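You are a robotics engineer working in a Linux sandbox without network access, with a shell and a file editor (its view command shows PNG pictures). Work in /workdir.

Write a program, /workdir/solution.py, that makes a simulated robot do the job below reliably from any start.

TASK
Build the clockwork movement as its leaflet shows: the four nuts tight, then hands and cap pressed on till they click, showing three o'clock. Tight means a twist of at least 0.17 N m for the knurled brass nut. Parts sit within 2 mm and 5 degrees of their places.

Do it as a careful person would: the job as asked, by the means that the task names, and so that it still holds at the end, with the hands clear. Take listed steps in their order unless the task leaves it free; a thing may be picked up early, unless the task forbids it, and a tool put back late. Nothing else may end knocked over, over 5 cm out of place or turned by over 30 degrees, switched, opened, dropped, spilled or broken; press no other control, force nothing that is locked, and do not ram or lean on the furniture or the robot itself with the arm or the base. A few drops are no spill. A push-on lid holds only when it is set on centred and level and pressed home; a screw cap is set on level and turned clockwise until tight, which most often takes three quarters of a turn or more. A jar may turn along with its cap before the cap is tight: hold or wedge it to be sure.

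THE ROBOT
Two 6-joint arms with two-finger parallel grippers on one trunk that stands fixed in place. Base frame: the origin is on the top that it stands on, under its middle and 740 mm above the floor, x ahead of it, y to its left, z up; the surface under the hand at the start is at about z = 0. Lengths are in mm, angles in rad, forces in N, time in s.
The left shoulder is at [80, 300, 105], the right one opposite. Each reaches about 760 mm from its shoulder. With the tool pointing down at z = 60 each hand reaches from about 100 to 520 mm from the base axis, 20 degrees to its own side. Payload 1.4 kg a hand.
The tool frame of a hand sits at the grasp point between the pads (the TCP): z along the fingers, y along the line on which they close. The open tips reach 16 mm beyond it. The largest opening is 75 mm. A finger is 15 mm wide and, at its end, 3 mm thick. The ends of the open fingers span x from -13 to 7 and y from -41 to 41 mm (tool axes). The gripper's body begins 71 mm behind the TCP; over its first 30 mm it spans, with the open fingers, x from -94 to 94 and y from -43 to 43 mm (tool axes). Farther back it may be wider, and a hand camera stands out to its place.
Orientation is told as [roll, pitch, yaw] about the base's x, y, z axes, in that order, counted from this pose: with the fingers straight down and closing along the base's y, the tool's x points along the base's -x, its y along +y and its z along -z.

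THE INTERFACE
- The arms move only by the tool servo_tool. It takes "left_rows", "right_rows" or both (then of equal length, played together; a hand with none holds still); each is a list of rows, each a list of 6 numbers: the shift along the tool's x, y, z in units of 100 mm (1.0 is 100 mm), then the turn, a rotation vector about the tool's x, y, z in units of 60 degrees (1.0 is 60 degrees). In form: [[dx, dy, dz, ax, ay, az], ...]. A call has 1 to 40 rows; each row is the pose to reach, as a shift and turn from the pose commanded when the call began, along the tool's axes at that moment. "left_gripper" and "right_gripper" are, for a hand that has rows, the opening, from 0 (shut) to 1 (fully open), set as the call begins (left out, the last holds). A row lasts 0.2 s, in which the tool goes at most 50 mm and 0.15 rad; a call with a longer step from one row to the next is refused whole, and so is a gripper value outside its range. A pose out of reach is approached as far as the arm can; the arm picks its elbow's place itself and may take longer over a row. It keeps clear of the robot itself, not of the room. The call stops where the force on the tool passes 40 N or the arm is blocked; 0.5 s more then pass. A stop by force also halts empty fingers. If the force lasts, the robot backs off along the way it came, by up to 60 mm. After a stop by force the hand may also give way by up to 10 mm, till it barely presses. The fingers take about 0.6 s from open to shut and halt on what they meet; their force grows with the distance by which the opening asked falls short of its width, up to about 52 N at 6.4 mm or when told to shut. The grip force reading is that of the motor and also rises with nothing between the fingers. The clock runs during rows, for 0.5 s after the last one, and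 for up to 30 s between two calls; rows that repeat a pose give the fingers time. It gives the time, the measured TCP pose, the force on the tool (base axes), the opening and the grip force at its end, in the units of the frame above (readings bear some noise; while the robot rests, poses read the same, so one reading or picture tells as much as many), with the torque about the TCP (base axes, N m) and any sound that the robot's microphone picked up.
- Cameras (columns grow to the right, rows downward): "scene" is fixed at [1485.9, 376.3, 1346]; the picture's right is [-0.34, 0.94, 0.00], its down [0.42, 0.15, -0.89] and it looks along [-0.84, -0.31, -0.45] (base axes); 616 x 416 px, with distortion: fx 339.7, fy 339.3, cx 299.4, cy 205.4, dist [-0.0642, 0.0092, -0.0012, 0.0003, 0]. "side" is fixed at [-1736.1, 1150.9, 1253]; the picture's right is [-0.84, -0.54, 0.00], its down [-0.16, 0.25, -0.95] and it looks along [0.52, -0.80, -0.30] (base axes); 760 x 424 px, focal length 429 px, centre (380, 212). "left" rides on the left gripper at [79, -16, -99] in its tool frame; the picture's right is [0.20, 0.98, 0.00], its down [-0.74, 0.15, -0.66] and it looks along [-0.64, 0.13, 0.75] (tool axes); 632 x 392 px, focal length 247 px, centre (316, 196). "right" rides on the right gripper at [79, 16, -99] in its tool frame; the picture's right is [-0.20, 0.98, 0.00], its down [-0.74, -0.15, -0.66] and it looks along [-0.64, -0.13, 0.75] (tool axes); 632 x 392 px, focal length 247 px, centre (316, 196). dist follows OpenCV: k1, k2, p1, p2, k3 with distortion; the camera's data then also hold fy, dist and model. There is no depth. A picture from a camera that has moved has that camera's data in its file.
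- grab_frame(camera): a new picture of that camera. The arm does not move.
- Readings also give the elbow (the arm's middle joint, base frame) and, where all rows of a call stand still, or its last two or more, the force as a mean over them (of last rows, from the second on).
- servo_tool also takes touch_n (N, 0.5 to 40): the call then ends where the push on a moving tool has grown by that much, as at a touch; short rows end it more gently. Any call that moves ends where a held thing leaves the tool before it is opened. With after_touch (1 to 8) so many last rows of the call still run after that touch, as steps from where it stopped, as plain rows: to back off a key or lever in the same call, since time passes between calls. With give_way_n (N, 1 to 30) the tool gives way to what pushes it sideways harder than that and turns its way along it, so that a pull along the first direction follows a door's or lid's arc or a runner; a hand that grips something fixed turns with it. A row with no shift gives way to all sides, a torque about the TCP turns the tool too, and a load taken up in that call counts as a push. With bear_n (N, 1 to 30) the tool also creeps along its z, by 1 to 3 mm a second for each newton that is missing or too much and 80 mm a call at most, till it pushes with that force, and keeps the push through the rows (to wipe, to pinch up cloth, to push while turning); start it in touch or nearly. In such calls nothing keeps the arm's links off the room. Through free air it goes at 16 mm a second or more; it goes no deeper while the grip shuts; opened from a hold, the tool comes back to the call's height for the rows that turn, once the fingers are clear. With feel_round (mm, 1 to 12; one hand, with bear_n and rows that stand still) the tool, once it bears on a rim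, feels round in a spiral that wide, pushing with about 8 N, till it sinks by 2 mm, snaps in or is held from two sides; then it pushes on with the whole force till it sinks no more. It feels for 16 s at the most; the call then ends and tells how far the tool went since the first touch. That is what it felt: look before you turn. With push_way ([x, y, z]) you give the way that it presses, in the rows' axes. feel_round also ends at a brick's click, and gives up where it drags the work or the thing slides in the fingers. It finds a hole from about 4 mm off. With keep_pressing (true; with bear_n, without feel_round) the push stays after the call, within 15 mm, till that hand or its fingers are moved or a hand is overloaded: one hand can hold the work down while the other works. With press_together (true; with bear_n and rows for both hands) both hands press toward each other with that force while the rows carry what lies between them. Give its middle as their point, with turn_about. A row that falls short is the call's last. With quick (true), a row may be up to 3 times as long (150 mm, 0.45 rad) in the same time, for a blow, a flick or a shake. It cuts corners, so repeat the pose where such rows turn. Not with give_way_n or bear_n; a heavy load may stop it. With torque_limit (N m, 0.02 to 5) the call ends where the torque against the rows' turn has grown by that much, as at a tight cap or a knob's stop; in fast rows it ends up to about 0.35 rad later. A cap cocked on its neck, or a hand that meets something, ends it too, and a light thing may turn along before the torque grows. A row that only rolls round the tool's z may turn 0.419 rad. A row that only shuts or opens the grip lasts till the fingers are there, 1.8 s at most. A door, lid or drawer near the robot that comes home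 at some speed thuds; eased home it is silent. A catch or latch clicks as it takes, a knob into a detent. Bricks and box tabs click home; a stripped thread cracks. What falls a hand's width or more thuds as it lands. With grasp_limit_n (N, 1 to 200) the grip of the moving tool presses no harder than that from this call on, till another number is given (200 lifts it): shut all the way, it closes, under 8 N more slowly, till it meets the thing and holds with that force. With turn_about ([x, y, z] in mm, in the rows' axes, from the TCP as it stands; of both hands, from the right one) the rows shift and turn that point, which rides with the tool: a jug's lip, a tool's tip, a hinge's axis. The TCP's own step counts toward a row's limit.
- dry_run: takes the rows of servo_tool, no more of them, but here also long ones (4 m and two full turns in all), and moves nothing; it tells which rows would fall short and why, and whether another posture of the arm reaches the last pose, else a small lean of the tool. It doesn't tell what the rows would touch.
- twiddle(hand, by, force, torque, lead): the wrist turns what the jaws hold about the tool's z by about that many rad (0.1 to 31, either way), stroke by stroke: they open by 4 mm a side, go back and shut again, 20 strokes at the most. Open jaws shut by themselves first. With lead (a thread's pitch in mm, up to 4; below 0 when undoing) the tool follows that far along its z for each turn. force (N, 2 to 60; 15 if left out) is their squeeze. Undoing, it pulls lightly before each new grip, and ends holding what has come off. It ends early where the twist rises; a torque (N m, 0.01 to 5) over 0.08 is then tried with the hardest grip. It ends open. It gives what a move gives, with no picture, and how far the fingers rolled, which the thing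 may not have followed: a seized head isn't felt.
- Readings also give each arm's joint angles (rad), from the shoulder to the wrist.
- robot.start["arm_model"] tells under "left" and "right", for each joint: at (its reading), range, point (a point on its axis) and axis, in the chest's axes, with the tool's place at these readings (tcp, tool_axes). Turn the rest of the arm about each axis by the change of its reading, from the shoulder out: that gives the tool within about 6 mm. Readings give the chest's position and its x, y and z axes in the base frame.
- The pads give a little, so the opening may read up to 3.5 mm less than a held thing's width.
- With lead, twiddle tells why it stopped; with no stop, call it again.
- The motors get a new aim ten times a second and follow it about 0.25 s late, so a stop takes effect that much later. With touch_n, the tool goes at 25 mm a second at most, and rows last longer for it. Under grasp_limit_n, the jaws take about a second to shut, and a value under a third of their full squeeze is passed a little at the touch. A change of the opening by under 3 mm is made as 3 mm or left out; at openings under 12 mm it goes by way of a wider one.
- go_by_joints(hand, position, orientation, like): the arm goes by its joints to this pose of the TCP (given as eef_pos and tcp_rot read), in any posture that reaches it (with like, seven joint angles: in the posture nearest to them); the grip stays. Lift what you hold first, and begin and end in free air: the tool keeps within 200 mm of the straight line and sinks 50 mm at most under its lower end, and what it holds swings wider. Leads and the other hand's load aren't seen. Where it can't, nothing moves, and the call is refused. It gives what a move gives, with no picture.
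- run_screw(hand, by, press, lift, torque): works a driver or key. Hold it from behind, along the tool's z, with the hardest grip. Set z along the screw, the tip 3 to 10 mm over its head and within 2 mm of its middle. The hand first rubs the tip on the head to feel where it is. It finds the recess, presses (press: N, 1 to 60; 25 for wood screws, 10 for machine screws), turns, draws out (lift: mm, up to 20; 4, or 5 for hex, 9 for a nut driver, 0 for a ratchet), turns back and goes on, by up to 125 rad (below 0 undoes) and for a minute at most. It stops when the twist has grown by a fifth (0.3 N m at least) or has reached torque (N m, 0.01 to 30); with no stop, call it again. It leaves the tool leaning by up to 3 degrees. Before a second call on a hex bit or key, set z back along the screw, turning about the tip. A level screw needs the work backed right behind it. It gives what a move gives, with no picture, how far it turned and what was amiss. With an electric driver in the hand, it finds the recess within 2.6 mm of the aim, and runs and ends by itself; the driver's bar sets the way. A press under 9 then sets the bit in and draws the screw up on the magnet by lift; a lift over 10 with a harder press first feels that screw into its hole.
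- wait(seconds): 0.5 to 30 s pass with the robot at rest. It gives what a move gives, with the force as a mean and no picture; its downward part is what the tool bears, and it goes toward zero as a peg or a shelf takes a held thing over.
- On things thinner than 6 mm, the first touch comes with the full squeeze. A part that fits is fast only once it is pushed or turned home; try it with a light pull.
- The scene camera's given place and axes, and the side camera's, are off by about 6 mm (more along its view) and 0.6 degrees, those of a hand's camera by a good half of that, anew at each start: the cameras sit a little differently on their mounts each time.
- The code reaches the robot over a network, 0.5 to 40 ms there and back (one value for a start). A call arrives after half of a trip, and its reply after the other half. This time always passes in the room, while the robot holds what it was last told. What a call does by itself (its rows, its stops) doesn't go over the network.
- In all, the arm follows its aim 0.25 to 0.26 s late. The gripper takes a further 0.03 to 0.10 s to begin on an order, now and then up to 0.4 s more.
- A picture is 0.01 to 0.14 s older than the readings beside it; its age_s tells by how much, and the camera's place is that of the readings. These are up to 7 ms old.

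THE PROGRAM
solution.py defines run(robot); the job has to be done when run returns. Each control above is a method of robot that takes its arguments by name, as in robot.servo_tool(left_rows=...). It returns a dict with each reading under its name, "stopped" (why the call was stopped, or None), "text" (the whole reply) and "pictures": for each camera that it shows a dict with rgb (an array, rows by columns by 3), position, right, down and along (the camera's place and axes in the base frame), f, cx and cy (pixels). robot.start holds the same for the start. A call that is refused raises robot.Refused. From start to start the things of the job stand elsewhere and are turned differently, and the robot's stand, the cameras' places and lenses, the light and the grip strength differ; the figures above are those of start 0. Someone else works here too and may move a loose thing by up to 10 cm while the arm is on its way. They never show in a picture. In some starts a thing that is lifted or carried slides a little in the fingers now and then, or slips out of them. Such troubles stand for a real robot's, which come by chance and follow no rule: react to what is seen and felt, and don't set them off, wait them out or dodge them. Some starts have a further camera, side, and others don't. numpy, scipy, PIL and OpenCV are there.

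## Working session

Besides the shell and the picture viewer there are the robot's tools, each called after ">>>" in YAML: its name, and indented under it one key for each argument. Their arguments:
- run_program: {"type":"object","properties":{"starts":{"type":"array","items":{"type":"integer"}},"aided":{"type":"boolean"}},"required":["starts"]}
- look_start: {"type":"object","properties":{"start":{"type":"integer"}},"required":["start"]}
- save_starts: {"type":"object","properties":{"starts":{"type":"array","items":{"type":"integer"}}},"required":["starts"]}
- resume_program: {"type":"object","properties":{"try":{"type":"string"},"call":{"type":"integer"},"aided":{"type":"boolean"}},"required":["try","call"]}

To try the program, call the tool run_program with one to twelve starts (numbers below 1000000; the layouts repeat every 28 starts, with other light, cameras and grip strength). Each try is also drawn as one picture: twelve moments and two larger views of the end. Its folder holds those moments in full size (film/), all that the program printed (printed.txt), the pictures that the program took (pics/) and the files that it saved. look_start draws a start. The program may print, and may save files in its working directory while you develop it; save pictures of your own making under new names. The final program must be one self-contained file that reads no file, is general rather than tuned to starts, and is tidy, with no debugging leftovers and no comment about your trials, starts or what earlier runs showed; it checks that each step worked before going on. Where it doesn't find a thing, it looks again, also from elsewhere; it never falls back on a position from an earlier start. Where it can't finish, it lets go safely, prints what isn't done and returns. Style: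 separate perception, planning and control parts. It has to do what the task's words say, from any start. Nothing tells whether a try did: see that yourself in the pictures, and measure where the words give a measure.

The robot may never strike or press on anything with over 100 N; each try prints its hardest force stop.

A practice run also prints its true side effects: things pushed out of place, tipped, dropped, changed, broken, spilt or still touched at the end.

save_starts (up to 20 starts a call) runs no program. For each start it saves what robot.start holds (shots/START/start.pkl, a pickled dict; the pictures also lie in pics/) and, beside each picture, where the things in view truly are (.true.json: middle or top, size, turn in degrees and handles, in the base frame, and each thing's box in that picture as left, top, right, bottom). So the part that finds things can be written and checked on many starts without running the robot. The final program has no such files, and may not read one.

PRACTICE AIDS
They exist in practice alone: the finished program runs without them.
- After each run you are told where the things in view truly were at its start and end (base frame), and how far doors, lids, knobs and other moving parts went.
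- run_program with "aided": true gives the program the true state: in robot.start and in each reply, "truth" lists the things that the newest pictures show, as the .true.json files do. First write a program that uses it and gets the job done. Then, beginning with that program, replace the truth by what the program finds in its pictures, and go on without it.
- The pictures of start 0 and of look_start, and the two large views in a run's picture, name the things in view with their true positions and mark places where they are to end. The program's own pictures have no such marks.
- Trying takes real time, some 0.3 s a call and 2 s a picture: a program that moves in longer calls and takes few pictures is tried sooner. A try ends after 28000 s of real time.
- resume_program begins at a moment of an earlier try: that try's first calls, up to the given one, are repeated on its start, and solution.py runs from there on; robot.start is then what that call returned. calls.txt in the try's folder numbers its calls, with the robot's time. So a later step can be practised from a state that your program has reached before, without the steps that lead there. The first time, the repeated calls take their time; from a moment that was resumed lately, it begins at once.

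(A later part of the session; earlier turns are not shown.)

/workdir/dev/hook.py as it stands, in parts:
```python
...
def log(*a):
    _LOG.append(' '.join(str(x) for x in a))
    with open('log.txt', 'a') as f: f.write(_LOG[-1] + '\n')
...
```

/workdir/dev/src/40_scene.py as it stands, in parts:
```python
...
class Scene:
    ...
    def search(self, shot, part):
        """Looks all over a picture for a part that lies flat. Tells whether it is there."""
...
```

>>> run_program:
  starts: [205,206,207,208,209,210,211,212,213,214]
  aided: true

```text
start 205: the program ran to its end; ended at 1302 s after 570 calls; force stops 0; side effects: none; picture: runs/028_start205/film.png
truly, at the start (base frame, mm): clock back plate middle [331.0, 113.0, 59.0], turned -90.0 degrees; great wheel middle [217.0, 339.0, 37.0], turned -92.0 degrees; minute wheel middle [315.0, 383.0, 37.0], turned -92.0 degrees; small wheel middle [312.0, 289.0, 37.0], turned -92.0 degrees; escape wheel middle [401.0, 378.0, 37.0], turned -92.0 degrees; blue steel anchor middle [397.0, 288.0, 37.0], turned -92.0 degrees; clock front plate middle [395.0, -247.0, 21.0], turned -81.0 degrees; clock dial middle [381.0, -74.0, 6.0], turned -94.0 degrees; plate rest middle [395.0, -247.0, 7.0], turned -81.0 degrees; peg board middle [302.0, 336.0, 15.0], turned -92.0 degrees; wick pin middle [411.0, 487.0, 66.0], turned -90.0 degrees; wick pin block middle [410.0, 510.0, 20.0], turned 0.0 degrees; wick pin middle [412.0, 535.0, 66.0], turned -90.0 degrees; wooden wick bridge middle [260.0, 490.0, 9.0], turned -4.0 degrees; clockwork leaflet middle [574.0, 95.0, 133.0], turned -90.0 degrees; candle mould foot middle [265.0, 635.0, 13.0], turned -90.0 degrees
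truly, at the end (base frame, mm): clock back plate middle [331.0, 113.0, 59.0], turned -90.0 degrees; great wheel middle [282.0, 113.0, 50.0], turned -151.0 degrees; minute wheel middle [331.0, 112.0, 50.0], turned -163.0 degrees; small wheel middle [359.0, 140.0, 50.0], turned 1.0 degrees; escape wheel middle [379.0, 112.0, 50.0], turned -90.0 degrees; blue steel anchor middle [402.0, 112.0, 50.0], turned -90.0 degrees; clock front plate middle [331.0, 113.0, 85.0], turned -90.0 degrees; clock dial middle [336.0, 113.0, 88.0], turned -90.0 degrees; knurled brass nut middle [410.0, 60.0, 88.0], turned -73.0 degrees; knurled brass nut middle [411.0, 164.0, 89.0], turned -9.0 degrees; knurled brass nut middle [250.0, 61.0, 88.0], turned 15.0 degrees; short hour hand middle [330.0, 96.0, 97.0], turned -91.0 degrees; long minute hand middle [356.0, 112.0, 106.0], turned -91.0 degrees; domed brass cap middle [331.0, 113.0, 117.0], turned -32.0 degrees; peg board middle [302.0, 337.0, 15.0], turned -92.0 degrees; wooden wick bridge middle [260.0, 490.0, 9.0], turned -4.0 degrees
nut: the arm cannot get down to it
The movement is built.

start 206: the program ran to its end; ended at 1479 s after 731 calls; force stops 0; side effects: none; picture: runs/028_start206/film.png
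truly, at the start (base frame, mm): clock back plate middle [293.0, 101.0, 59.0], turned -88.0 degrees; great wheel middle [229.0, 308.0, 37.0], turned -96.0 degrees; minute wheel middle [331.0, 344.0, 37.0], turned -96.0 degrees; small wheel middle [320.0, 251.0, 37.0], turned -96.0 degrees; escape wheel middle [416.0, 333.0, 37.0], turned -96.0 degrees; blue steel anchor middle [405.0, 243.0, 37.0], turned -96.0 degrees; clock front plate middle [358.0, -266.0, 21.0], turned -84.0 degrees; clock dial middle [384.0, -83.0, 6.0], turned -84.0 degrees; plate rest middle [358.0, -266.0, 7.0], turned -84.0 degrees; peg board middle [314.0, 299.0, 15.0], turned -96.0 degrees; wick pin middle [411.0, 487.0, 66.0], turned -90.0 degrees; wick pin block middle [410.0, 510.0, 20.0], turned 0.0 degrees; wick pin middle [412.0, 535.0, 66.0], turned -90.0 degrees; wooden wick bridge middle [260.0, 490.0, 9.0], turned -4.0 degrees; clockwork leaflet middle [574.0, 95.0, 133.0], turned -90.0 degrees; candle mould foot middle [265.0, 635.0, 13.0], turned -90.0 degrees
truly, at the end (base frame, mm): clock back plate middle [294.0, 102.0, 59.0], turned -88.0 degrees; great wheel middle [245.0, 100.0, 50.0], turned 152.0 degrees; minute wheel middle [294.0, 102.0, 50.0], turned -160.0 degrees; small wheel middle [320.0, 130.0, 50.0], turned -87.0 degrees; escape wheel middle [342.0, 103.0, 50.0], turned -112.0 degrees; blue steel anchor middle [365.0, 105.0, 50.0], turned -87.0 degrees; clock front plate middle [294.0, 101.0, 85.0], turned -87.0 degrees; clock dial middle [298.0, 102.0, 87.0], turned -87.0 degrees; knurled brass nut middle [376.0, 53.0, 88.0], turned 65.0 degrees; knurled brass nut middle [372.0, 157.0, 88.0], turned -44.0 degrees; knurled brass nut middle [216.0,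 46.0, 88.0], turned -5.0 degrees; short hour hand middle [294.0, 85.0, 97.0], turned -89.0 degrees; long minute hand middle [319.0, 101.0, 106.0], turned -91.0 degrees; domed brass cap middle [294.0, 102.0, 117.0], turned -16.0 degrees; wick pin middle [411.0, 487.0, 66.0], turned -90.0 degrees; wooden wick bridge middle [260.0, 490.0, 9.0], turned -4.0 degrees
anchor: stopped in row 8 (left hand): the held thing left the tool; the commanded pose is now the measured one
nut: the arm cannot get there
nut: the arm cannot get there
nut: the arm cannot get there
nut: the arm cannot get there
The movement is built.

start 207: the program ran to its end; ended at 1057 s after 579 calls; force stops 0; side effects: none; picture: runs/028_start207/film.png
truly, at the start (base frame, mm): clock back plate middle [324.0, 102.0, 59.0], turned -83.0 degrees; great wheel middle [236.0, 306.0, 37.0], turned -89.0 degrees; minute wheel middle [332.0, 355.0, 37.0], turned -89.0 degrees; small wheel middle [334.0, 261.0, 37.0], turned -89.0 degrees; escape wheel middle [418.0, 355.0, 37.0], turned -89.0 degrees; blue steel anchor middle [420.0, 265.0, 37.0], turned -89.0 degrees; clock front plate middle [349.0, -272.0, 21.0], turned -96.0 degrees; clock dial middle [382.0, -78.0, 6.0], turned -89.0 degrees; plate rest middle [349.0, -272.0, 7.0], turned -96.0 degrees; peg board middle [321.0, 308.0, 15.0], turned -89.0 degrees; wick pin middle [411.0, 487.0, 66.0], turned -90.0 degrees; wick pin block middle [410.0, 510.0, 20.0], turned 0.0 degrees; wick pin middle [412.0, 535.0, 66.0], turned -90.0 degrees; wooden wick bridge middle [260.0, 490.0, 9.0], turned -4.0 degrees; clockwork leaflet middle [574.0, 95.0, 133.0], turned -90.0 degrees; candle mould foot middle [265.0, 635.0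, 13.0], turned -90.0 degrees
truly, at the end (base frame, mm): clock back plate middle [324.0, 102.0, 59.0], turned -83.0 degrees; great wheel middle [276.0, 96.0, 50.0], turned -144.0 degrees; minute wheel middle [324.0, 102.0, 50.0], turned -157.0 degrees; small wheel middle [349.0, 132.0, 50.0], turned 6.0 degrees; escape wheel middle [372.0, 107.0, 50.0], turned -84.0 degrees; blue steel anchor middle [395.0, 111.0, 50.0], turned -83.0 degrees; clock front plate middle [324.0, 102.0, 85.0], turned -83.0 degrees; clock dial middle [382.0, -78.0, 6.0], turned -89.0 degrees; knurled brass nut middle [239.0, 144.0, 89.0], turned -172.0 degrees; knurled brass nut middle [398.0, 163.0, 88.0], turned -37.0 degrees; knurled brass nut middle [251.0, 41.0, 94.0], turned -117.0 degrees; wick pin middle [411.0, 487.0, 66.0], turned -90.0 degrees; wooden wick bridge middle [260.0, 490.0, 9.0], turned -4.0 degrees; peg board middle [321.0, 308.0, 15.0], turned -89.0 degrees; wick pin middle [412.0, 535.0, 66.0], turned -90.0 degrees; plate rest middle [348.0, -272.0, 7.0], turned -92.0 degrees
nut: the arm cannot get there
nut: the arm cannot get there
nut: the arm cannot get there
nut: the arm cannot get there
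nut: right hand out of reach, approached as far as the arm can
nut: the arm cannot get there
nut: the arm cannot get there
nut: the arm cannot get there
nut: the arm cannot get there
nut: the arm cannot get there
nut: the arm cannot get there
nut: the arm cannot get there
nut: the arm cannot get there
nut: the arm cannot get there
nut: the arm cannot get there
nut: the arm cannot get there
nut: the arm cannot get down to it
nut: the arm cannot get there
Giving up: the nut is still not tight.
Not done: nut not tight, dial not fitted, hour hand not fitted, minute hand not fitted, cap not fitted.

start 208: the program ran to its end; ended at 1378 s after 601 calls; force stops 0; side effects: none; picture: runs/028_start208/film.png
truly, at the start (base frame, mm): clock back plate middle [378.0, 61.0, 59.0], turned -92.0 degrees; great wheel middle [217.0, 302.0, 37.0], turned -102.0 degrees; minute wheel middle [322.0, 329.0, 37.0], turned -102.0 degrees; small wheel middle [303.0, 237.0, 37.0], turned -102.0 degrees; escape wheel middle [406.0, 310.0, 37.0], turned -102.0 degrees; blue steel anchor middle [387.0, 221.0, 37.0], turned -102.0 degrees; clock front plate middle [448.0, -302.0, 21.0], turned -91.0 degrees; clock dial middle [439.0, -116.0, 6.0], turned -85.0 degrees; knurled brass nut middle [161.0, -124.0, 7.0], turned -87.0 degrees; knurled brass nut middle [262.0, -143.0, 7.0], turned -63.0 degrees; knurled brass nut middle [317.0, -261.0, 7.0], turned -63.0 degrees; knurled brass nut middle [291.0, -319.0, 7.0], turned -120.0 degrees; short hour hand middle [340.0, -155.0, 5.0], turned -84.0 degrees; long minute hand middle [218.0, 24.0, 4.0], turned -122.0 degrees; domed brass cap middle [149.0, -19.0, 6.0], turned -62.0 degrees; plate rest middle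 [448.0, -302.0, 7.0], turned -91.0 degrees
truly, at the end (base frame, mm): clock back plate middle [379.0, 61.0, 59.0], turned -92.0 degrees; great wheel middle [330.0, 62.0, 50.0], turned -92.0 degrees; minute wheel middle [379.0, 61.0, 50.0], turned -164.0 degrees; small wheel middle [407.0, 87.0, 50.0], turned 179.0 degrees; escape wheel middle [427.0, 60.0, 50.0], turned -113.0 degrees; blue steel anchor middle [450.0, 59.0, 50.0], turned -92.0 degrees; clock front plate middle [379.0, 61.0, 85.0], turned -91.0 degrees; clock dial middle [383.0, 61.0, 87.0], turned -91.0 degrees; knurled brass nut middle [457.0, 6.0, 88.0], turned -103.0 degrees; knurled brass nut middle [460.0, 110.0, 88.0], turned -34.0 degrees; knurled brass nut middle [300.0, 115.0, 88.0], turned 15.0 degrees; knurled brass nut middle [297.0, 11.0, 88.0], turned -82.0 degrees; short hour hand middle [379.0, 44.0, 97.0], turned -90.0 degrees; long minute hand middle [404.0, 60.0, 106.0], turned -93.0 degrees; domed brass cap middle [379.0, 61.0, 117.0], turned -19.0 degrees; wooden wick bridge middle [310.0, 440.0, 9.0], turned -4.0 degrees
nut: stopped in row 8 (left hand): the held thing left the tool; the commanded pose is now the measured one
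The movement is built.

start 209: the program ran to its end; ended at 1421 s after 721 calls; force stops 0; side effects: none; picture: runs/028_start209/film.png
truly, at the start (base frame, mm): clock back plate middle [295.0, 90.0, 59.0], turned -90.0 degrees; great wheel middle [229.0, 290.0, 37.0], turned -82.0 degrees; minute wheel middle [318.0, 351.0, 37.0], turned -82.0 degrees; small wheel middle [332.0, 258.0, 37.0], turned -82.0 degrees; escape wheel middle [404.0, 361.0, 37.0], turned -82.0 degrees; blue steel anchor middle [416.0, 272.0, 37.0], turned -82.0 degrees; clock front plate middle [372.0, -250.0, 21.0], turned -85.0 degrees; clock dial middle [390.0, -79.0, 6.0], turned -79.0 degrees; plate rest middle [372.0, -250.0, 7.0], turned -85.0 degrees; peg board middle [313.0, 302.0, 15.0], turned -82.0 degrees; wick pin middle [411.0, 487.0, 66.0], turned -90.0 degrees; wick pin block middle [410.0, 510.0, 20.0], turned 0.0 degrees; wick pin middle [412.0, 535.0, 66.0], turned -90.0 degrees; wooden wick bridge middle [260.0, 490.0, 9.0], turned -4.0 degrees; clockwork leaflet middle [574.0, 95.0, 133.0], turned -90.0 degrees; candle mould foot middle [265.0, 635.0, 13.0], turned -90.0 degrees
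truly, at the end (base frame, mm): clock back plate middle [295.0, 91.0, 59.0], turned -90.0 degrees; great wheel middle [247.0, 90.0, 50.0], turned -150.0 degrees; minute wheel middle [295.0, 90.0, 50.0], turned -162.0 degrees; small wheel middle [323.0, 118.0, 50.0], turned -90.0 degrees; escape wheel middle [343.0, 91.0, 50.0], turned -91.0 degrees; blue steel anchor middle [367.0, 91.0, 50.0], turned -89.0 degrees; clock front plate middle [296.0, 90.0, 85.0], turned -89.0 degrees; clock dial middle [300.0, 90.0, 88.0], turned -90.0 degrees; knurled brass nut middle [375.0, 143.0, 89.0], turned -77.0 degrees; knurled brass nut middle [376.0, 39.0, 88.0], turned 70.0 degrees; knurled brass nut middle [216.0, 38.0, 88.0], turned -83.0 degrees; short hour hand middle [295.0, 74.0, 97.0], turned -90.0 degrees; long minute hand middle [321.0, 90.0, 106.0], turned -91.0 degrees; domed brass cap middle [295.0, 91.0, 117.0], turned -28.0 degrees; wooden wick bridge middle [260.0, 490.0, 9.0], turned -4.0 degrees; peg board middle [313.0, 303.0, 15.0], turned -82.0 degrees
nut: the arm cannot get there
nut: the arm cannot get there
nut: an arm finds no way back
nut: an arm finds no way back
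nut: an arm finds no way back
nut: an arm finds no way back
nut: an arm finds no way back
nut: the arm cannot get there
nut: the arm cannot get there
nut: the arm cannot get there
nut: the arm cannot get there
nut: the arm cannot get there
The movement is built.

start 210: the program ran to its end; ended at 1310 s after 591 calls; force stops 0; side effects: none; picture: runs/028_start210/film.png
truly, at the start (base frame, mm): clock back plate middle [293.0, 112.0, 59.0], turned -85.0 degrees; great wheel middle [231.0, 313.0, 37.0], turned -87.0 degrees; minute wheel middle [325.0, 365.0, 37.0], turned -87.0 degrees; small wheel middle [330.0, 271.0, 37.0], turned -87.0 degrees; escape wheel middle [411.0, 368.0, 37.0], turned -87.0 degrees; blue steel anchor middle [415.0, 279.0, 37.0], turned -87.0 degrees; clock front plate middle [427.0, -256.0, 21.0], turned -111.0 degrees; clock dial middle [383.0, -68.0, 6.0], turned -81.0 degrees; plate rest middle [427.0, -256.0, 7.0], turned -111.0 degrees; peg board middle [316.0, 318.0, 15.0], turned -87.0 degrees; wick pin middle [411.0, 487.0, 66.0], turned -90.0 degrees; wick pin block middle [410.0, 510.0, 20.0], turned 0.0 degrees; wick pin middle [412.0, 535.0, 66.0], turned -90.0 degrees; wooden wick bridge middle [260.0, 490.0, 9.0], turned -4.0 degrees; clockwork leaflet middle [574.0, 95.0, 133.0], turned -90.0 degrees; candle mould foot middle [265.0, 635.0, 13.0], turned -90.0 degrees
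truly, at the end (base frame, mm): clock back plate middle [293.0, 113.0, 59.0], turned -85.0 degrees; great wheel middle [245.0, 108.0, 50.0], turned -145.0 degrees; minute wheel middle [294.0, 113.0, 50.0], turned -157.0 degrees; small wheel middle [319.0, 143.0, 50.0], turned -85.0 degrees; escape wheel middle [341.0, 117.0, 50.0], turned -84.0 degrees; blue steel anchor middle [365.0, 119.0, 50.0], turned -84.0 degrees; clock front plate middle [293.0, 113.0, 85.0], turned -84.0 degrees; clock dial middle [298.0, 113.0, 88.0], turned -84.0 degrees; knurled brass nut middle [378.0, 68.0, 88.0], turned 98.0 degrees; knurled brass nut middle [368.0, 172.0, 89.0], turned -128.0 degrees; knurled brass nut middle [218.0, 54.0, 88.0], turned -114.0 degrees; short hour hand middle [295.0, 96.0, 97.0], turned -85.0 degrees; long minute hand middle [319.0, 114.0, 106.0], turned -86.0 degrees; domed brass cap middle [293.0, 113.0, 117.0], turned -19.0 degrees; peg board middle [316.0, 318.0, 15.0], turned -87.0 degrees; wick pin middle [411.0, 487.0, 66.0], turned -90.0 degrees
nut: the arm cannot get there
nut: the arm cannot get there
nut: stopped in row 17 (right hand): the held thing left the tool; the commanded pose is now the measured one
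The movement is built.

start 211: the program ran to its end; ended at 1423 s after 738 calls; force stops 0; side effects: none; picture: runs/028_start211/film.png
truly, at the start (base frame, mm): clock back plate middle [332.0, 114.0, 59.0], turned -92.0 degrees; great wheel middle [269.0, 309.0, 37.0], turned -89.0 degrees; minute wheel middle [365.0, 358.0, 37.0], turned -89.0 degrees; small wheel middle [367.0, 264.0, 37.0], turned -89.0 degrees; escape wheel middle [451.0, 357.0, 37.0], turned -89.0 degrees; blue steel anchor middle [452.0, 267.0, 37.0], turned -89.0 degrees; clock front plate middle [456.0, -257.0, 21.0], turned -87.0 degrees; clock dial middle [431.0, -77.0, 6.0], turned -82.0 degrees; peg board middle [354.0, 310.0, 15.0], turned -89.0 degrees; plate rest middle [456.0, -257.0, 7.0], turned -87.0 degrees; wick pin middle [461.0, 487.0, 66.0], turned -90.0 degrees; wooden wick bridge middle [310.0, 490.0, 9.0], turned -4.0 degrees; wick pin block middle [460.0, 510.0, 20.0], turned 0.0 degrees; wick pin middle [462.0, 535.0, 66.0], turned -90.0 degrees; clockwork leaflet middle [624.0, 95.0, 133.0], turned -90.0 degrees; candle mould foot middle [315.0, 635.0, 13.0], turned -90.0 degrees
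truly, at the end (base frame, mm): clock back plate middle [332.0, 114.0, 59.0], turned -92.0 degrees; great wheel middle [283.0, 117.0, 50.0], turned -152.0 degrees; minute wheel middle [332.0, 114.0, 50.0], turned -163.0 degrees; small wheel middle [360.0, 140.0, 50.0], turned -3.0 degrees; escape wheel middle [380.0, 112.0, 50.0], turned -91.0 degrees; blue steel anchor middle [403.0, 112.0, 50.0], turned -92.0 degrees; clock front plate middle [332.0, 115.0, 85.0], turned -92.0 degrees; clock dial middle [337.0, 115.0, 88.0], turned -92.0 degrees; knurled brass nut middle [414.0, 163.0, 89.0], turned 175.0 degrees; knurled brass nut middle [410.0, 59.0, 88.0], turned -92.0 degrees; knurled brass nut middle [250.0, 66.0, 88.0], turned -65.0 degrees; short hour hand middle [331.0, 98.0, 97.0], turned -93.0 degrees; long minute hand middle [357.0, 114.0, 106.0], turned -92.0 degrees; domed brass cap middle [332.0, 114.0, 117.0], turned -10.0 degrees; wooden wick bridge middle [310.0, 490.0, 9.0], turned -4.0 degrees; peg board middle [354.0, 312.0, 15.0], turned -89.0 degrees
nut: the arm cannot get down to it
nut: the arm cannot get down to it
nut: the arm cannot get down to it
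nut: the arm cannot get down to it
nut: left hand out of reach, approached as far as the arm can
nut: an arm finds no way back
nut: an arm finds no way back
nut: the arm cannot get there
nut: an arm finds no way back
nut: an arm finds no way back
nut: the arm cannot get there
nut: an arm finds no way back
nut: the arm cannot get there
nut: the arm cannot get there
nut: an arm finds no way back
nut: an arm finds no way back
nut: an arm finds no way back
cap: it is not where it was
The movement is built.

start 212: the program ran to its end; ended at 1211 s after 535 calls; force stops 0; side effects: none; picture: runs/028_start212/film.png
truly, at the start (base frame, mm): clock back plate middle [312.0, 108.0, 59.0], turned -88.0 degrees; great wheel middle [216.0, 323.0, 37.0], turned -83.0 degrees; minute wheel middle [307.0, 381.0, 37.0], turned -83.0 degrees; small wheel middle [318.0, 288.0, 37.0], turned -83.0 degrees; escape wheel middle [393.0, 389.0, 37.0], turned -83.0 degrees; blue steel anchor middle [402.0, 300.0, 37.0], turned -83.0 degrees; clock front plate middle [407.0, -248.0, 21.0], turned -88.0 degrees; clock dial middle [377.0, -78.0, 6.0], turned -83.0 degrees; plate rest middle [407.0, -248.0, 7.0], turned -88.0 degrees; peg board middle [300.0, 333.0, 15.0], turned -83.0 degrees; wick pin middle [411.0, 487.0, 66.0], turned -90.0 degrees; wick pin block middle [410.0, 510.0, 20.0], turned 0.0 degrees; wick pin middle [412.0, 535.0, 66.0], turned -90.0 degrees; wooden wick bridge middle [260.0, 490.0, 9.0], turned -4.0 degrees; clockwork leaflet middle [574.0, 95.0, 133.0], turned -90.0 degrees; candle mould foot middle [265.0, 635.0, 13.0], turned -90.0 degrees
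truly, at the end (base frame, mm): clock back plate middle [313.0, 109.0, 59.0], turned -88.0 degrees; great wheel middle [264.0, 107.0, 50.0], turned -88.0 degrees; minute wheel middle [313.0, 109.0, 50.0], turned -160.0 degrees; small wheel middle [339.0, 137.0, 50.0], turned -88.0 degrees; escape wheel middle [360.0, 110.0, 50.0], turned -88.0 degrees; blue steel anchor middle [384.0, 111.0, 50.0], turned -88.0 degrees; clock front plate middle [313.0, 109.0, 85.0], turned -88.0 degrees; clock dial middle [317.0, 109.0, 87.0], turned -88.0 degrees; knurled brass nut middle [394.0, 60.0, 88.0], turned 167.0 degrees; knurled brass nut middle [391.0, 164.0, 88.0], turned -129.0 degrees; knurled brass nut middle [235.0, 54.0, 88.0], turned -96.0 degrees; short hour hand middle [313.0, 92.0, 97.0], turned -89.0 degrees; long minute hand middle [338.0, 110.0, 106.0], turned -88.0 degrees; domed brass cap middle [313.0, 109.0, 117.0], turned -36.0 degrees; peg board middle [300.0, 334.0, 15.0], turned -83.0 degrees; wick pin middle [411.0, 487.0, 66.0], turned -90.0 degrees
nut: the arm cannot get there
nut: the arm cannot get there
The movement is built.

start 213: the program ran to its end; ended at 1286 s after 570 calls; force stops 0; side effects: none; picture: runs/028_start213/film.png
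truly, at the start (base frame, mm): clock back plate middle [340.0, 105.0, 59.0], turned -84.0 degrees; great wheel middle [235.0, 347.0, 37.0], turned -89.0 degrees; minute wheel middle [331.0, 396.0, 37.0], turned -89.0 degrees; small wheel middle [333.0, 302.0, 37.0], turned -89.0 degrees; escape wheel middle [417.0, 396.0, 37.0], turned -89.0 degrees; blue steel anchor middle [418.0, 306.0, 37.0], turned -89.0 degrees; clock front plate middle [390.0, -257.0, 21.0], turned -108.0 degrees; clock dial middle [388.0, -86.0, 6.0], turned -83.0 degrees; plate rest middle [390.0, -257.0, 7.0], turned -108.0 degrees; peg board middle [320.0, 349.0, 15.0], turned -89.0 degrees; wick pin middle [411.0, 487.0, 66.0], turned -90.0 degrees; wick pin block middle [410.0, 510.0, 20.0], turned 0.0 degrees; wick pin middle [412.0, 535.0, 66.0], turned -90.0 degrees; wooden wick bridge middle [260.0, 490.0, 9.0], turned -4.0 degrees; clockwork leaflet middle [574.0, 95.0, 133.0], turned -90.0 degrees; candle mould foot middle [265.0, 635.0, 13.0], turned -90.0 degrees
truly, at the end (base frame, mm): clock back plate middle [340.0, 105.0, 59.0], turned -84.0 degrees; great wheel middle [292.0, 100.0, 50.0], turned -144.0 degrees; minute wheel middle [340.0, 105.0, 50.0], turned -156.0 degrees; small wheel middle [365.0, 135.0, 50.0], turned -72.0 degrees; escape wheel middle [387.0, 111.0, 50.0], turned -83.0 degrees; blue steel anchor middle [411.0, 113.0, 50.0], turned -84.0 degrees; clock front plate middle [340.0, 106.0, 85.0], turned -84.0 degrees; clock dial middle [345.0, 106.0, 88.0], turned -83.0 degrees; knurled brass nut middle [414.0, 166.0, 88.0], turned -108.0 degrees; knurled brass nut middle [425.0, 63.0, 88.0], turned -47.0 degrees; knurled brass nut middle [266.0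, 45.0, 88.0], turned 50.0 degrees; short hour hand middle [341.0, 89.0, 97.0], turned -84.0 degrees; long minute hand middle [365.0, 108.0, 106.0], turned -85.0 degrees; domed brass cap middle [340.0, 105.0, 117.0], turned -90.0 degrees; peg board middle [319.0, 349.0, 15.0], turned -89.0 degrees; wooden wick bridge middle [260.0, 490.0, 9.0], turned -4.0 degrees
nut: stopped in row 6 (left hand): the held thing left the tool; the commanded pose is now the measured one
The movement is built.

start 214: the program ran to its end; ended at 1480 s after 818 calls; force stops 0; side effects: none; picture: runs/028_start214/film.png
truly, at the start (base frame, mm): clock back plate middle [291.0, 105.0, 59.0], turned -82.0 degrees; great wheel middle [218.0, 331.0, 37.0], turned -86.0 degrees; minute wheel middle [312.0, 384.0, 37.0], turned -86.0 degrees; small wheel middle [318.0, 290.0, 37.0], turned -86.0 degrees; escape wheel middle [398.0, 387.0, 37.0], turned -86.0 degrees; blue steel anchor middle [403.0, 297.0, 37.0], turned -86.0 degrees; clock front plate middle [430.0, -263.0, 21.0], turned -65.0 degrees; clock dial middle [379.0, -82.0, 6.0], turned -86.0 degrees; plate rest middle [430.0, -263.0, 7.0], turned -65.0 degrees; peg board middle [303.0, 336.0, 15.0], turned -86.0 degrees; wick pin middle [411.0, 487.0, 66.0], turned -90.0 degrees; wick pin block middle [410.0, 510.0, 20.0], turned 0.0 degrees; wick pin middle [412.0, 535.0, 66.0], turned -90.0 degrees; wooden wick bridge middle [260.0, 490.0, 9.0], turned -4.0 degrees; clockwork leaflet middle [574.0, 95.0, 133.0], turned -90.0 degrees; candle mould foot middle [265.0, 635.0, 13.0], turned -90.0 degrees
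truly, at the end (base frame, mm): clock back plate middle [291.0, 105.0, 59.0], turned -82.0 degrees; great wheel middle [243.0, 98.0, 50.0], turned 98.0 degrees; minute wheel middle [291.0, 105.0, 50.0], turned -155.0 degrees; small wheel middle [315.0, 136.0, 50.0], turned -82.0 degrees; escape wheel middle [339.0, 111.0, 50.0], turned -83.0 degrees; blue steel anchor middle [362.0, 114.0, 50.0], turned -82.0 degrees; clock front plate middle [292.0, 105.0, 85.0], turned -82.0 degrees; clock dial middle [295.0, 106.0, 88.0], turned -82.0 degrees; knurled brass nut middle [363.0, 168.0, 88.0], turned -35.0 degrees; knurled brass nut middle [219.0, 42.0, 88.0], turned -86.0 degrees; knurled brass nut middle [377.0, 65.0, 88.0], turned -156.0 degrees; short hour hand middle [293.0, 89.0, 97.0], turned -83.0 degrees; long minute hand middle [316.0, 108.0, 106.0], turned -83.0 degrees; domed brass cap middle [291.0, 105.0, 117.0], turned -68.0 degrees; peg board middle [303.0, 336.0, 15.0], turned -86.0 degrees; wooden wick bridge middle [260.0, 490.0, 9.0], turned -4.0 degrees
nut: it is not where it was
nut: left hand out of reach, approached as far as the arm can
nut: the arm cannot get there
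nut: the arm cannot get there
nut: the arm cannot get there
nut: the arm cannot get there
nut: the arm cannot get there
nut: the arm cannot get there
nut: the arm cannot get there
nut: the arm cannot get there
nut: the arm cannot get there
nut: the arm cannot get there
nut: the arm cannot get there
nut: the arm cannot get there
nut: the arm cannot get there
nut: the arm cannot get there
nut: the arm cannot get there
nut: the arm cannot get down to it
nut: the arm cannot get there
nut: the arm cannot get there
nut: the arm cannot get there
nut: the arm cannot get there
nut: the arm cannot get there
nut: the arm cannot get there
nut: the arm cannot get down to it
cap: it is not where it was
The movement is built.
```

```bash
cd /workdir/runs; for n in 207 209 211; do echo == $n; grep -E "^nut |tighten|MISHAP|dry |nut at" 028_start$n/log.txt | sed -e "s/dry .*fall short/dry/" | cut -c1-200 | uniq -c -f3 | awk 'NR>6' | head -32; done
```

```text
== 207
      1     dry , 24, 25, 26, 27, 28, 29, 30, 31, 32 (row 23: joint 4 at its end (1 is at the shoulder); short by 13.0 mm and 5.498 rad; another posture of the arm reaches the last pose)
      1     dry ow 23, 24, 25, 26, 27, 28, 29, 30, 31 (row 23: joint 4 at its end (1 is at the shoulder); short by 13.0 mm and 5.55 rad; another posture of the arm reaches the last pose)
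      1     dry , 24, 25, 26, 27, 28, 29, 30, 31, 32 (row 23: joint 4 at its end (1 is at the shoulder); short by 14.0 mm and 5.603 rad; another posture of the arm reaches the last pose)
      1     dry , 24, 25, 26, 27, 28, 29, 30, 31, 32 (row 23: joint 4 at its end (1 is at the shoulder); short by 13.0 mm and 5.603 rad; another posture of the arm reaches the last pose)
      1     dry  row 2, 3, 4, 24, 25, 26, 27, 28, 29, 30, 31, 32 (row 2: the arm would meet the other arm; short by 22.0 mm and 0.0 rad; another posture of the arm reaches the last pose)
      1     dry , 24, 25, 26, 27, 28, 29, 30, 31, 32 (row 23: joint 4 at its end (1 is at the shoulder); short by 15.0 mm and 5.603 rad; another posture of the arm reaches the last pose)
      1     dry , 24, 25, 26, 27, 28, 29, 30, 31, 32 (row 23: joint 4 at its end (1 is at the shoulder); short by 14.0 mm and 5.707 rad; another posture of the arm reaches the last pose)
      1 MISHAP 270 nut the arm cannot get there
      1     dry w 23, 24, 25, 26, 27, 28, 29, 30, 31 (row 23: joint 4 at its end (1 is at the shoulder); short by 13.0 mm and 5.411 rad; another posture of the arm reaches the last pose)
      1     dry , 24, 25, 26, 27, 28, 29, 30, 31, 32 (row 23: joint 4 at its end (1 is at the shoulder); short by 13.0 mm and 5.498 rad; another posture of the arm reaches the last pose)
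      1     dry ow 23, 24, 25, 26, 27, 28, 29, 30, 31 (row 23: joint 4 at its end (1 is at the shoulder); short by 13.0 mm and 5.55 rad; another posture of the arm reaches the last pose)
      1     dry , 24, 25, 26, 27, 28, 29, 30, 31, 32 (row 23: joint 4 at its end (1 is at the shoulder); short by 14.0 mm and 5.603 rad; another posture of the arm reaches the last pose)
      1     dry , 24, 25, 26, 27, 28, 29, 30, 31, 32 (row 23: joint 4 at its end (1 is at the shoulder); short by 13.0 mm and 5.603 rad; another posture of the arm reaches the last pose)
      1     dry  row 2, 3, 4, 24, 25, 26, 27, 28, 29, 30, 31, 32 (row 2: the arm would meet the other arm; short by 22.0 mm and 0.0 rad; another posture of the arm reaches the last pose)
      1     dry , 24, 25, 26, 27, 28, 29, 30, 31, 32 (row 23: joint 4 at its end (1 is at the shoulder); short by 15.0 mm and 5.603 rad; another posture of the arm reaches the last pose)
      1     dry , 24, 25, 26, 27, 28, 29, 30, 31, 32 (row 23: joint 4 at its end (1 is at the shoulder); short by 14.0 mm and 5.707 rad; another posture of the arm reaches the last pose)
      1 MISHAP 279 nut the arm cannot get there
      1 nut left  room 7.9 tilt 0.16 score 14.1 [  74. -111.    2.]
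      1   tighten left stroke 3.36 tilt 0.16
      1     nut at [ 79.97 -51.93  79.52] turned 38.2 True
      1 nut left  room 5.7 tilt 0.00 score 12.6 [ 93. -19.   0.]
      1   tighten left stroke 3.36 tilt 0.00
      1     nut at [-80.12  52.06  80.34] turned 38.2 True
      1 nut right  room 8.8 tilt 0.16 score 14.4 [ 171. -265.    1.]
      1     dry 's body; short by 4.0 mm and 0.017 rad; no clear posture reaches the last pose from here; it does with the tool turned by [-0.052, 0.262, -0.035] rad about the base axes)
      1     dry t's body; short by 11.0 mm and 0.0 rad; no clear posture reaches the last pose from here; it does with the tool turned by [-0.052, 0.262, -0.035] rad about the base axes)
      1     dry 's body; short by 4.0 mm and 0.017 rad; no clear posture reaches the last pose from here; it does with the tool turned by [-0.052, 0.262, -0.035] rad about the base axes)
      1     dry ot's body; short by 4.0 mm and 0.0 rad; no clear posture reaches the last pose from here; it does with the tool turned by [-0.052, 0.262, -0.035] rad about the base axes)
      1     dry t's body; short by 11.0 mm and 0.0 rad; no clear posture reaches the last pose from here; it does with the tool turned by [-0.052, 0.262, -0.035] rad about the base axes)
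      1     dry 's body; short by 3.0 mm and 0.017 rad; no clear posture reaches the last pose from here; it does with the tool turned by [-0.052, 0.262, -0.035] rad about the base axes)
      2     dry ot's body; short by 4.0 mm and 0.0 rad; no clear posture reaches the last pose from here; it does with the tool turned by [-0.052, 0.262, -0.035] rad about the base axes)
      1 MISHAP 417 nut the arm cannot get there
== 209
      1     dry: row 23 (row 23: joint 4 at its end (1 is at the shoulder); short by 32.0 mm and 5.899 rad; another posture of the arm reaches the last pose)
      1     dry w 29, 30, 31, 32, 33, 34, 35, 36, 37 (row 29: joint 4 at its end (1 is at the shoulder); short by 14.0 mm and 5.829 rad; another posture of the arm reaches the last pose)
      1     dry: row 23 (row 23: joint 4 at its end (1 is at the shoulder); short by 32.0 mm and 5.864 rad; another posture of the arm reaches the last pose)
      1     dry w 29, 30, 31, 32, 33, 34, 35, 36, 37 (row 29: joint 4 at its end (1 is at the shoulder); short by 13.0 mm and 5.847 rad; another posture of the arm reaches the last pose)
      1     dry: row 23 (row 23: joint 4 at its end (1 is at the shoulder); short by 32.0 mm and 5.917 rad; another posture of the arm reaches the last pose)
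      1     dry: row 30 (row 30: joint 4 at its end (1 is at the shoulder); short by 14.0 mm and 5.934 rad; another posture of the arm reaches the last pose)
      1 MISHAP 269 nut the arm cannot get there
      1     dry ll short: row 23, 24, 25, 26, 27, 28 (row 23: joint 4 at its end (1 is at the shoulder); short by 31.0 mm and 5.725 rad; another posture of the arm reaches the last pose)
      1     dry : row 29, 30, 31, 32, 33, 34, 35, 36 (row 29: joint 4 at its end (1 is at the shoulder); short by 13.0 mm and 5.637 rad; another posture of the arm reaches the last pose)
      1     dry: row 23 (row 23: joint 4 at its end (1 is at the shoulder); short by 32.0 mm and 5.899 rad; another posture of the arm reaches the last pose)
      1     dry w 29, 30, 31, 32, 33, 34, 35, 36, 37 (row 29: joint 4 at its end (1 is at the shoulder); short by 14.0 mm and 5.829 rad; another posture of the arm reaches the last pose)
      1     dry: row 23 (row 23: joint 4 at its end (1 is at the shoulder); short by 32.0 mm and 5.864 rad; another posture of the arm reaches the last pose)
      1     dry w 29, 30, 31, 32, 33, 34, 35, 36, 37 (row 29: joint 4 at its end (1 is at the shoulder); short by 13.0 mm and 5.847 rad; another posture of the arm reaches the last pose)
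      1     dry: row 23 (row 23: joint 4 at its end (1 is at the shoulder); short by 32.0 mm and 5.917 rad; another posture of the arm reaches the last pose)
      1     dry: row 30 (row 30: joint 4 at its end (1 is at the shoulder); short by 14.0 mm and 5.934 rad; another posture of the arm reaches the last pose)
      1 MISHAP 278 nut the arm cannot get there
      1 nut right  room 9.0 tilt -0.24 score 13.3 [ 156. -217.    0.]
      1   tighten left stroke 2.80 tilt 0.32
      1     dry: row 20 (row 20: joint 4 at its end (1 is at the shoulder); short by 12.0 mm and 4.573 rad; another posture of the arm reaches the last pose)
      1     dry: row 20 (row 20: joint 4 at its end (1 is at the shoulder); short by 13.0 mm and 4.835 rad; another posture of the arm reaches the last pose)
      1     dry: row 21 (row 21: joint 4 at its end (1 is at the shoulder); short by 12.0 mm and 4.573 rad; another posture of the arm reaches the last pose)
      1     dry: row 20 (row 20: joint 4 at its end (1 is at the shoulder); short by 14.0 mm and 5.131 rad; another posture of the arm reaches the last pose)
      1     dry: row 28 (row 28: joint 4 at its end (1 is at the shoulder); short by 13.0 mm and 4.538 rad; another posture of the arm reaches the last pose)
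      1     dry: row 21 (row 21: joint 4 at its end (1 is at the shoulder); short by 12.0 mm and 4.887 rad; another posture of the arm reaches the last pose)
      1     dry: row 21 (row 21: joint 4 at its end (1 is at the shoulder); short by 12.0 mm and 4.573 rad; another posture of the arm reaches the last pose)
      1     dry: row 20 (row 20: joint 4 at its end (1 is at the shoulder); short by 15.0 mm and 5.184 rad; another posture of the arm reaches the last pose)
      1 MISHAP 319 nut an arm finds no way back
      1   tighten left stroke 2.80 tilt 0.32
      1     dry: row 20 (row 20: joint 4 at its end (1 is at the shoulder); short by 11.0 mm and 4.328 rad; another posture of the arm reaches the last pose)
      1     dry: row 27 (row 27: joint 4 at its end (1 is at the shoulder); short by 13.0 mm and 4.241 rad; another posture of the arm reaches the last pose)
      1     dry: row 20 (row 20: joint 4 at its end (1 is at the shoulder); short by 12.0 mm and 4.625 rad; another posture of the arm reaches the last pose)
      1     dry: row 20 (row 20: joint 4 at its end (1 is at the shoulder); short by 11.0 mm and 4.276 rad; another posture of the arm reaches the last pose)
== 211
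      1 nut left  room 7.4 tilt 0.16 score 14.2 [251. -86.  -0.]
      1   tighten left stroke 3.36 tilt 0.16
      1     nut at [ 80.01 -51.95  80.27] turned 38.1 True
      1 nut left  room 9.0 tilt 0.00 score 15.7 [ 147. -181.    1.]
      1     dry obot's body; short by 19.0 mm and 0.0 rad; no clear posture reaches the last pose from here; it does with the tool turned by [-0.122, 0.227, 0.0] rad about the base axes)
      1 MISHAP 324 nut the arm cannot get down to it
      1 nut left  room 9.0 tilt 0.00 score 15.7 [ 147. -180.    1.]
      1     dry the other arm; short by 19.0 mm and 0.0 rad; no clear posture reaches the last pose from here; it does with the tool turned by [-0.524, 0.0, 0.0] rad about the base axes)
      1 MISHAP 330 nut the arm cannot get down to it
      1 nut left  room 9.0 tilt 0.00 score 15.7 [ 259. -157.    0.]
      1   tighten left stroke 3.36 tilt 0.00
      1     nut at [-80.01  52.3   80.1 ] turned 38.1 True
      1 nut left  room 9.0 tilt 0.00 score 15.8 [ 147. -180.    1.]
      1     dry e robot's body; short by 7.0 mm and 0.0 rad; no clear posture reaches the last pose from here; it does with the tool turned by [-0.524, 0.0, 0.0] rad about the base axes)
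      1 MISHAP 398 nut the arm cannot get down to it
      1 nut left  room 9.0 tilt 0.00 score 15.7 [ 147. -180.    1.]
      2     dry obot's body; short by 4.0 mm and 0.035 rad; no clear posture reaches the last pose from here; it does with the tool turned by [-0.244, 0.07, 0.0] rad about the base axes)
      1     dry  robot's body; short by 4.0 mm and 0.0 rad; no clear posture reaches the last pose from here; it does with the tool turned by [-0.244, 0.07, 0.0] rad about the base axes)
      1     dry obot's body; short by 3.0 mm and 0.017 rad; no clear posture reaches the last pose from here; it does with the tool turned by [-0.244, 0.07, 0.0] rad about the base axes)
      1     dry  robot's body; short by 4.0 mm and 0.0 rad; no clear posture reaches the last pose from here; it does with the tool turned by [-0.244, 0.07, 0.0] rad about the base axes)
      1 MISHAP 407 nut left hand out of reach, approached as far as the arm can
      1 nut right  room 8.7 tilt 0.16 score 15.1 [ 147. -180.    1.]
      1     dry: row 18 (row 18: joint 4 at its end (1 is at the shoulder); short by 21.0 mm and 4.852 rad; another posture of the arm reaches the last pose)
      1     dry: row 30 (row 30: joint 4 at its end (1 is at the shoulder); short by 15.0 mm and 4.468 rad; another posture of the arm reaches the last pose)
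      1     dry: row 18 (row 18: joint 4 at its end (1 is at the shoulder); short by 22.0 mm and 4.992 rad; another posture of the arm reaches the last pose)
      1     dry: row 18 (row 18: joint 4 at its end (1 is at the shoulder); short by 21.0 mm and 4.922 rad; another posture of the arm reaches the last pose)
      1     dry: row 30 (row 30: joint 4 at its end (1 is at the shoulder); short by 15.0 mm and 4.643 rad; another posture of the arm reaches the last pose)
      1     dry: row 18 (row 18: joint 4 at its end (1 is at the shoulder); short by 23.0 mm and 5.166 rad; another posture of the arm reaches the last pose)
      1     dry: row 30 (row 30: joint 4 at its end (1 is at the shoulder); short by 15.0 mm and 4.52 rad; another posture of the arm reaches the last pose)
      1     dry: row 18 (row 18: joint 4 at its end (1 is at the shoulder); short by 22.0 mm and 5.061 rad; another posture of the arm reaches the last pose)
      1 MISHAP 417 nut an arm finds no way back
      1 nut right  room 8.7 tilt 0.16 score 14.9 [ 147. -180.    1.]
```

```bash
cd /workdir/runs; cat > /workdir/dev/dry.py <<'P'
import sys,re,glob
for d in sorted(glob.glob('/workdir/runs/%s*'%sys.argv[1])):
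    print('==',d[-12:]); last=[]; head=''
    for l in open(d+'/log.txt'):
        if re.match(r'\S.* room |  tighten',l): head=l.strip()
        if ' dry ' in l[:10]:
            m=re.search(r'short by ([\d.]+) mm and ([\d.]+) rad',l)
            k='wrap' if m and float(m.group(2))>2 else ('body' if 'body' in l else 'arm' if 'other arm' in l else 'joint' if 'joint' in l else '?')+(' %d'%float(m.group(1)) if m else '')
            if k not in last: last.append(k)
        if l.startswith('MISHAP'):
            if last!=['wrap'] : print('  ',head[:62],'|',l.strip()[7:48],'|',','.join(last)[:40])
            last=[]
        if 'travel' in l: last=[]
P
python /workdir/dev/dry.py 028 | uniq -f9 | cut -c1-170
```

```text
== 028_start205
   nut left  room 3.7 tilt 0.64 score 5.9 [ 121. -217.    0.] | 379 nut the arm cannot get down to it | body 24
== 028_start206
   anchor left  room 9.0 tilt 0.16 score 15.5 [407. 240.   9.] | 129 anchor stopped in row 8 (left hand):  | 
== 028_start207
   nut left  room 9.0 tilt -0.08 score 14.1 [  74. -111.    0.] | 270 nut the arm cannot get there | wrap,arm 22
   nut left  room 9.0 tilt -0.08 score 14.1 [  74. -111.    0.] | 279 nut the arm cannot get there | wrap,arm 22
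   nut right  room 8.8 tilt 0.16 score 14.4 [ 171. -265.    1.] | 417 nut the arm cannot get there | body 4,body 11,body 3
   nut right  room 9.0 tilt 0.16 score 14.4 [ 171. -265.    1.] | 425 nut the arm cannot get there | body 11,body 5,body 9,body 4,body 6
   nut right  room 8.5 tilt 0.00 score 13.5 [ 171. -265.    1.] | 427 nut right hand out of reach, approach | 
   nut right  room 8.1 tilt 0.24 score 13.1 [ 171. -265.    1.] | 437 nut the arm cannot get there | body 7,body 4,body 3,body 12,body 6,body
   nut right  room 8.5 tilt 0.32 score 12.5 [ 171. -265.    1.] | 441 nut the arm cannot get there | ? 20
   nut right  room 7.7 tilt 0.16 score 13.2 [ 171. -265.    0.] | 490 nut the arm cannot get there | body 21,body 20,body 27,body 6
   nut right  room 8.7 tilt 0.32 score 12.3 [ 171. -265.    0.] | 494 nut the arm cannot get there | ? 2,? 1
   nut left  room 8.8 tilt 0.48 score 12.0 [ 171. -265.    0.] | 506 nut the arm cannot get there | ? 5,arm 5,arm 3,? 44,? 4
   nut right  room 9.0 tilt 0.40 score 11.6 [ 171. -265.    0.] | 514 nut the arm cannot get there | body 15,body 20,body 13,body 12
   nut right  room 7.7 tilt 0.00 score 11.6 [ 171. -265.    0.] | 522 nut the arm cannot get there | body 11,body 15,body 10,body 6,body 9,bo
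   nut right  room 7.3 tilt 0.00 score 11.3 [ 171. -265.    0.] | 530 nut the arm cannot get there | body 3,body 10,body 21,body 16,body 9,bo
   nut left  room 9.0 tilt 0.64 score 10.7 [ 171. -265.    0.] | 538 nut the arm cannot get there | ? 11,arm 8,? 12,? 10
   nut left  room 6.6 tilt 0.48 score 10.4 [ 171. -265.    0.] | 542 nut the arm cannot get down to it | arm 9
   nut right  room 8.3 tilt 0.40 score 11.5 [ 171. -265.    1.] | 554 nut the arm cannot get there | body 7,body 6,body 23,body 4,? 8,body 3
== 028_start208
   tighten left stroke 2.52 tilt 0.24 | 245 nut stopped in row 8 (left hand): the | 
== 028_start209
   nut right  room 8.8 tilt 0.08 score 14.9 [ 174. -327.    0.] | 471 nut the arm cannot get there | body 16,body 4,body 14,body 5,body 7,bod
   nut right  room 8.5 tilt 0.08 score 14.8 [ 174. -327.    0.] | 479 nut the arm cannot get there | body 16,body 5,body 15,body 7,body 4,bod
   nut right  room 7.8 tilt 0.08 score 14.2 [ 174. -327.    0.] | 487 nut the arm cannot get there | body 15,body 14,body 3,body 19,body 12,b
== 028_start210
   nut left  room 5.7 tilt 0.72 score 6.4 [ 124. -235.    1.] | 367 nut the arm cannot get there | body 18,body 7,body 10,body 19,body 9,bo
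   nut left  room 3.8 tilt 0.72 score 5.0 [ 124. -235.    1.] | 377 nut the arm cannot get there | body 18,body 27,body 6,body 17,body 4,bo
   nut right  room -0.1 tilt -0.24 score 4.6 [ 124. -235.    1.] | 394 nut stopped in row 17 (right hand): t | 
== 028_start211
   nut left  room 7.3 tilt 0.16 score 14.2 [ 147. -180.    0.] | 261 nut the arm cannot get down to it | arm 12
   nut left  room 9.0 tilt 0.00 score 15.7 [ 147. -181.    1.] | 324 nut the arm cannot get down to it | body 19
   nut left  room 9.0 tilt 0.00 score 15.7 [ 147. -180.    1.] | 330 nut the arm cannot get down to it | arm 19
   nut left  room 9.0 tilt 0.00 score 15.8 [ 147. -180.    1.] | 398 nut the arm cannot get down to it | body 7
   nut left  room 9.0 tilt 0.00 score 15.7 [ 147. -180.    1.] | 407 nut left hand out of reach, approache | body 4,body 3
   nut left  room 8.1 tilt 0.16 score 14.6 [ 147. -180.    1.] | 433 nut the arm cannot get there | ? 20,? 23,? 19
   nut left  room 8.7 tilt 0.16 score 14.3 [ 147. -180.    1.] | 463 nut the arm cannot get there | body 25,body 28,body 23,body 30
   nut left  room 8.1 tilt 0.16 score 14.0 [ 147. -180.    1.] | 483 nut the arm cannot get there | body 13,body 8
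   nut left  room 8.8 tilt 0.16 score 14.0 [ 147. -180.    1.] | 493 nut the arm cannot get there | body 34,body 30,body 32,body 28,body 29
   cap right  room 5.6 tilt 0.40 score 10.3 [ 493. -215.   -0.] | 679 cap it is not where it was | 
== 028_start212
   nut left  room 8.9 tilt 0.00 score 15.9 [ 126. -179.    0.] | 344 nut the arm cannot get there | ? 26,? 27,? 25
   nut left  room 8.9 tilt 0.00 score 15.8 [ 126. -179.    0.] | 354 nut the arm cannot get there | arm 15,body 13,arm 13,arm 14
== 028_start213
   nut left  room 8.8 tilt 0.00 score 16.1 [ 84. -60.   0.] | 310 nut stopped in row 6 (left hand): the | 
== 028_start214
   nut left  room 9.0 tilt 0.00 score 17.3 [ 154. -128.   -0.] | 197 nut it is not where it was | 
   nut left  room 9.0 tilt 0.00 score 16.4 [  70. -159.    0.] | 317 nut left hand out of reach, approache | body 4,body 5
   nut left  room 9.0 tilt 0.00 score 16.2 [  70. -159.    0.] | 327 nut the arm cannot get there | body 4,body 10,body 8,body 11,body 28,bo
   nut left  room 9.0 tilt 0.00 score 16.1 [  70. -159.    0.] | 337 nut the arm cannot get there | arm 2,arm 3,arm 4,arm 1
   nut left  room 9.0 tilt 0.00 score 16.1 [  70. -159.    0.] | 347 nut the arm cannot get there | body 29,body 28,body 10,body 30,body 9
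   nut left  room 9.0 tilt 0.00 score 16.1 [  70. -159.    0.] | 357 nut the arm cannot get there | arm 6,arm 5,arm 7,arm 3,arm 9,arm 4
   nut left  room 9.0 tilt 0.00 score 15.9 [  70. -159.    0.] | 367 nut the arm cannot get there | arm 9,arm 6,arm 5,arm 7
   nut left  room 9.0 tilt 0.00 score 15.8 [  70. -159.    0.] | 377 nut the arm cannot get there | body 28,body 9,body 8,body 30,body 29
   nut left  room 9.0 tilt 0.16 score 14.8 [  70. -159.    0.] | 387 nut the arm cannot get there | body 30,body 11,body 31,body 16,body 29
   nut left  room 8.8 tilt 0.16 score 14.7 [  70. -159.    0.] | 397 nut the arm cannot get there | body 30,body 11,body 16,body 12
   nut left  room 9.0 tilt 0.16 score 14.5 [  70. -159.    0.] | 407 nut the arm cannot get there | arm 9,arm 8,arm 7,body 6,arm 11
   nut left  room 8.7 tilt 0.16 score 14.4 [  70. -159.    0.] | 417 nut the arm cannot get there | body 5,body 16,body 4,body 11,body 28,bo
   nut left  room 8.7 tilt 0.16 score 14.3 [  70. -159.    0.] | 420 nut the arm cannot get there | arm 13
   nut left  room 8.8 tilt 0.16 score 14.2 [  70. -159.    0.] | 430 nut the arm cannot get there | arm 19,arm 14,arm 11,arm 9,arm 29,arm 7
   nut left  room 9.0 tilt 0.16 score 14.2 [  70. -159.    0.] | 440 nut the arm cannot get there | body 29,body 30
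   nut left  room 8.8 tilt -0.16 score 14.0 [  70. -159.    0.] | 445 nut the arm cannot get there | body 28,body 27
   nut left  room 8.8 tilt -0.16 score 13.9 [  70. -159.    0.] | 455 nut the arm cannot get there | arm 8,arm 16,arm 19,arm 9
   nut left  room 9.0 tilt 0.00 score 16.4 [  70. -159.    0.] | 516 nut the arm cannot get down to it | body 21
   nut left  room 9.0 tilt 0.00 score 16.4 [  70. -158.    1.] | 526 nut the arm cannot get there | body 6,body 11,body 3,body 27,body 15
   nut left  room 9.0 tilt 0.00 score 16.3 [  70. -158.    1.] | 536 nut the arm cannot get there | arm 3,arm 1,arm 2,arm 4
   nut left  room 9.0 tilt 0.00 score 16.0 [  70. -158.    1.] | 546 nut the arm cannot get there | body 27,body 8,body 9,body 28
   nut left  room 9.0 tilt 0.00 score 15.9 [  70. -158.    1.] | 556 nut the arm cannot get there | body 4,body 9,body 28,body 27,body 7
   nut left  room 9.0 tilt 0.00 score 15.9 [  70. -158.    1.] | 566 nut the arm cannot get there | arm 4,arm 6,arm 9,arm 7,arm 8
   nut left  room 9.0 tilt 0.00 score 15.9 [  70. -158.    1.] | 576 nut the arm cannot get there | arm 11,arm 6,arm 8,arm 4,arm 3
   nut right  room 9.0 tilt 0.08 score 15.5 [  70. -158.    1.] | 584 nut the arm cannot get down to it | body 6
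   cap right  room 5.8 tilt 0.32 score 10.8 [508. -31.   0.] | 738 cap it is not where it was | 
```

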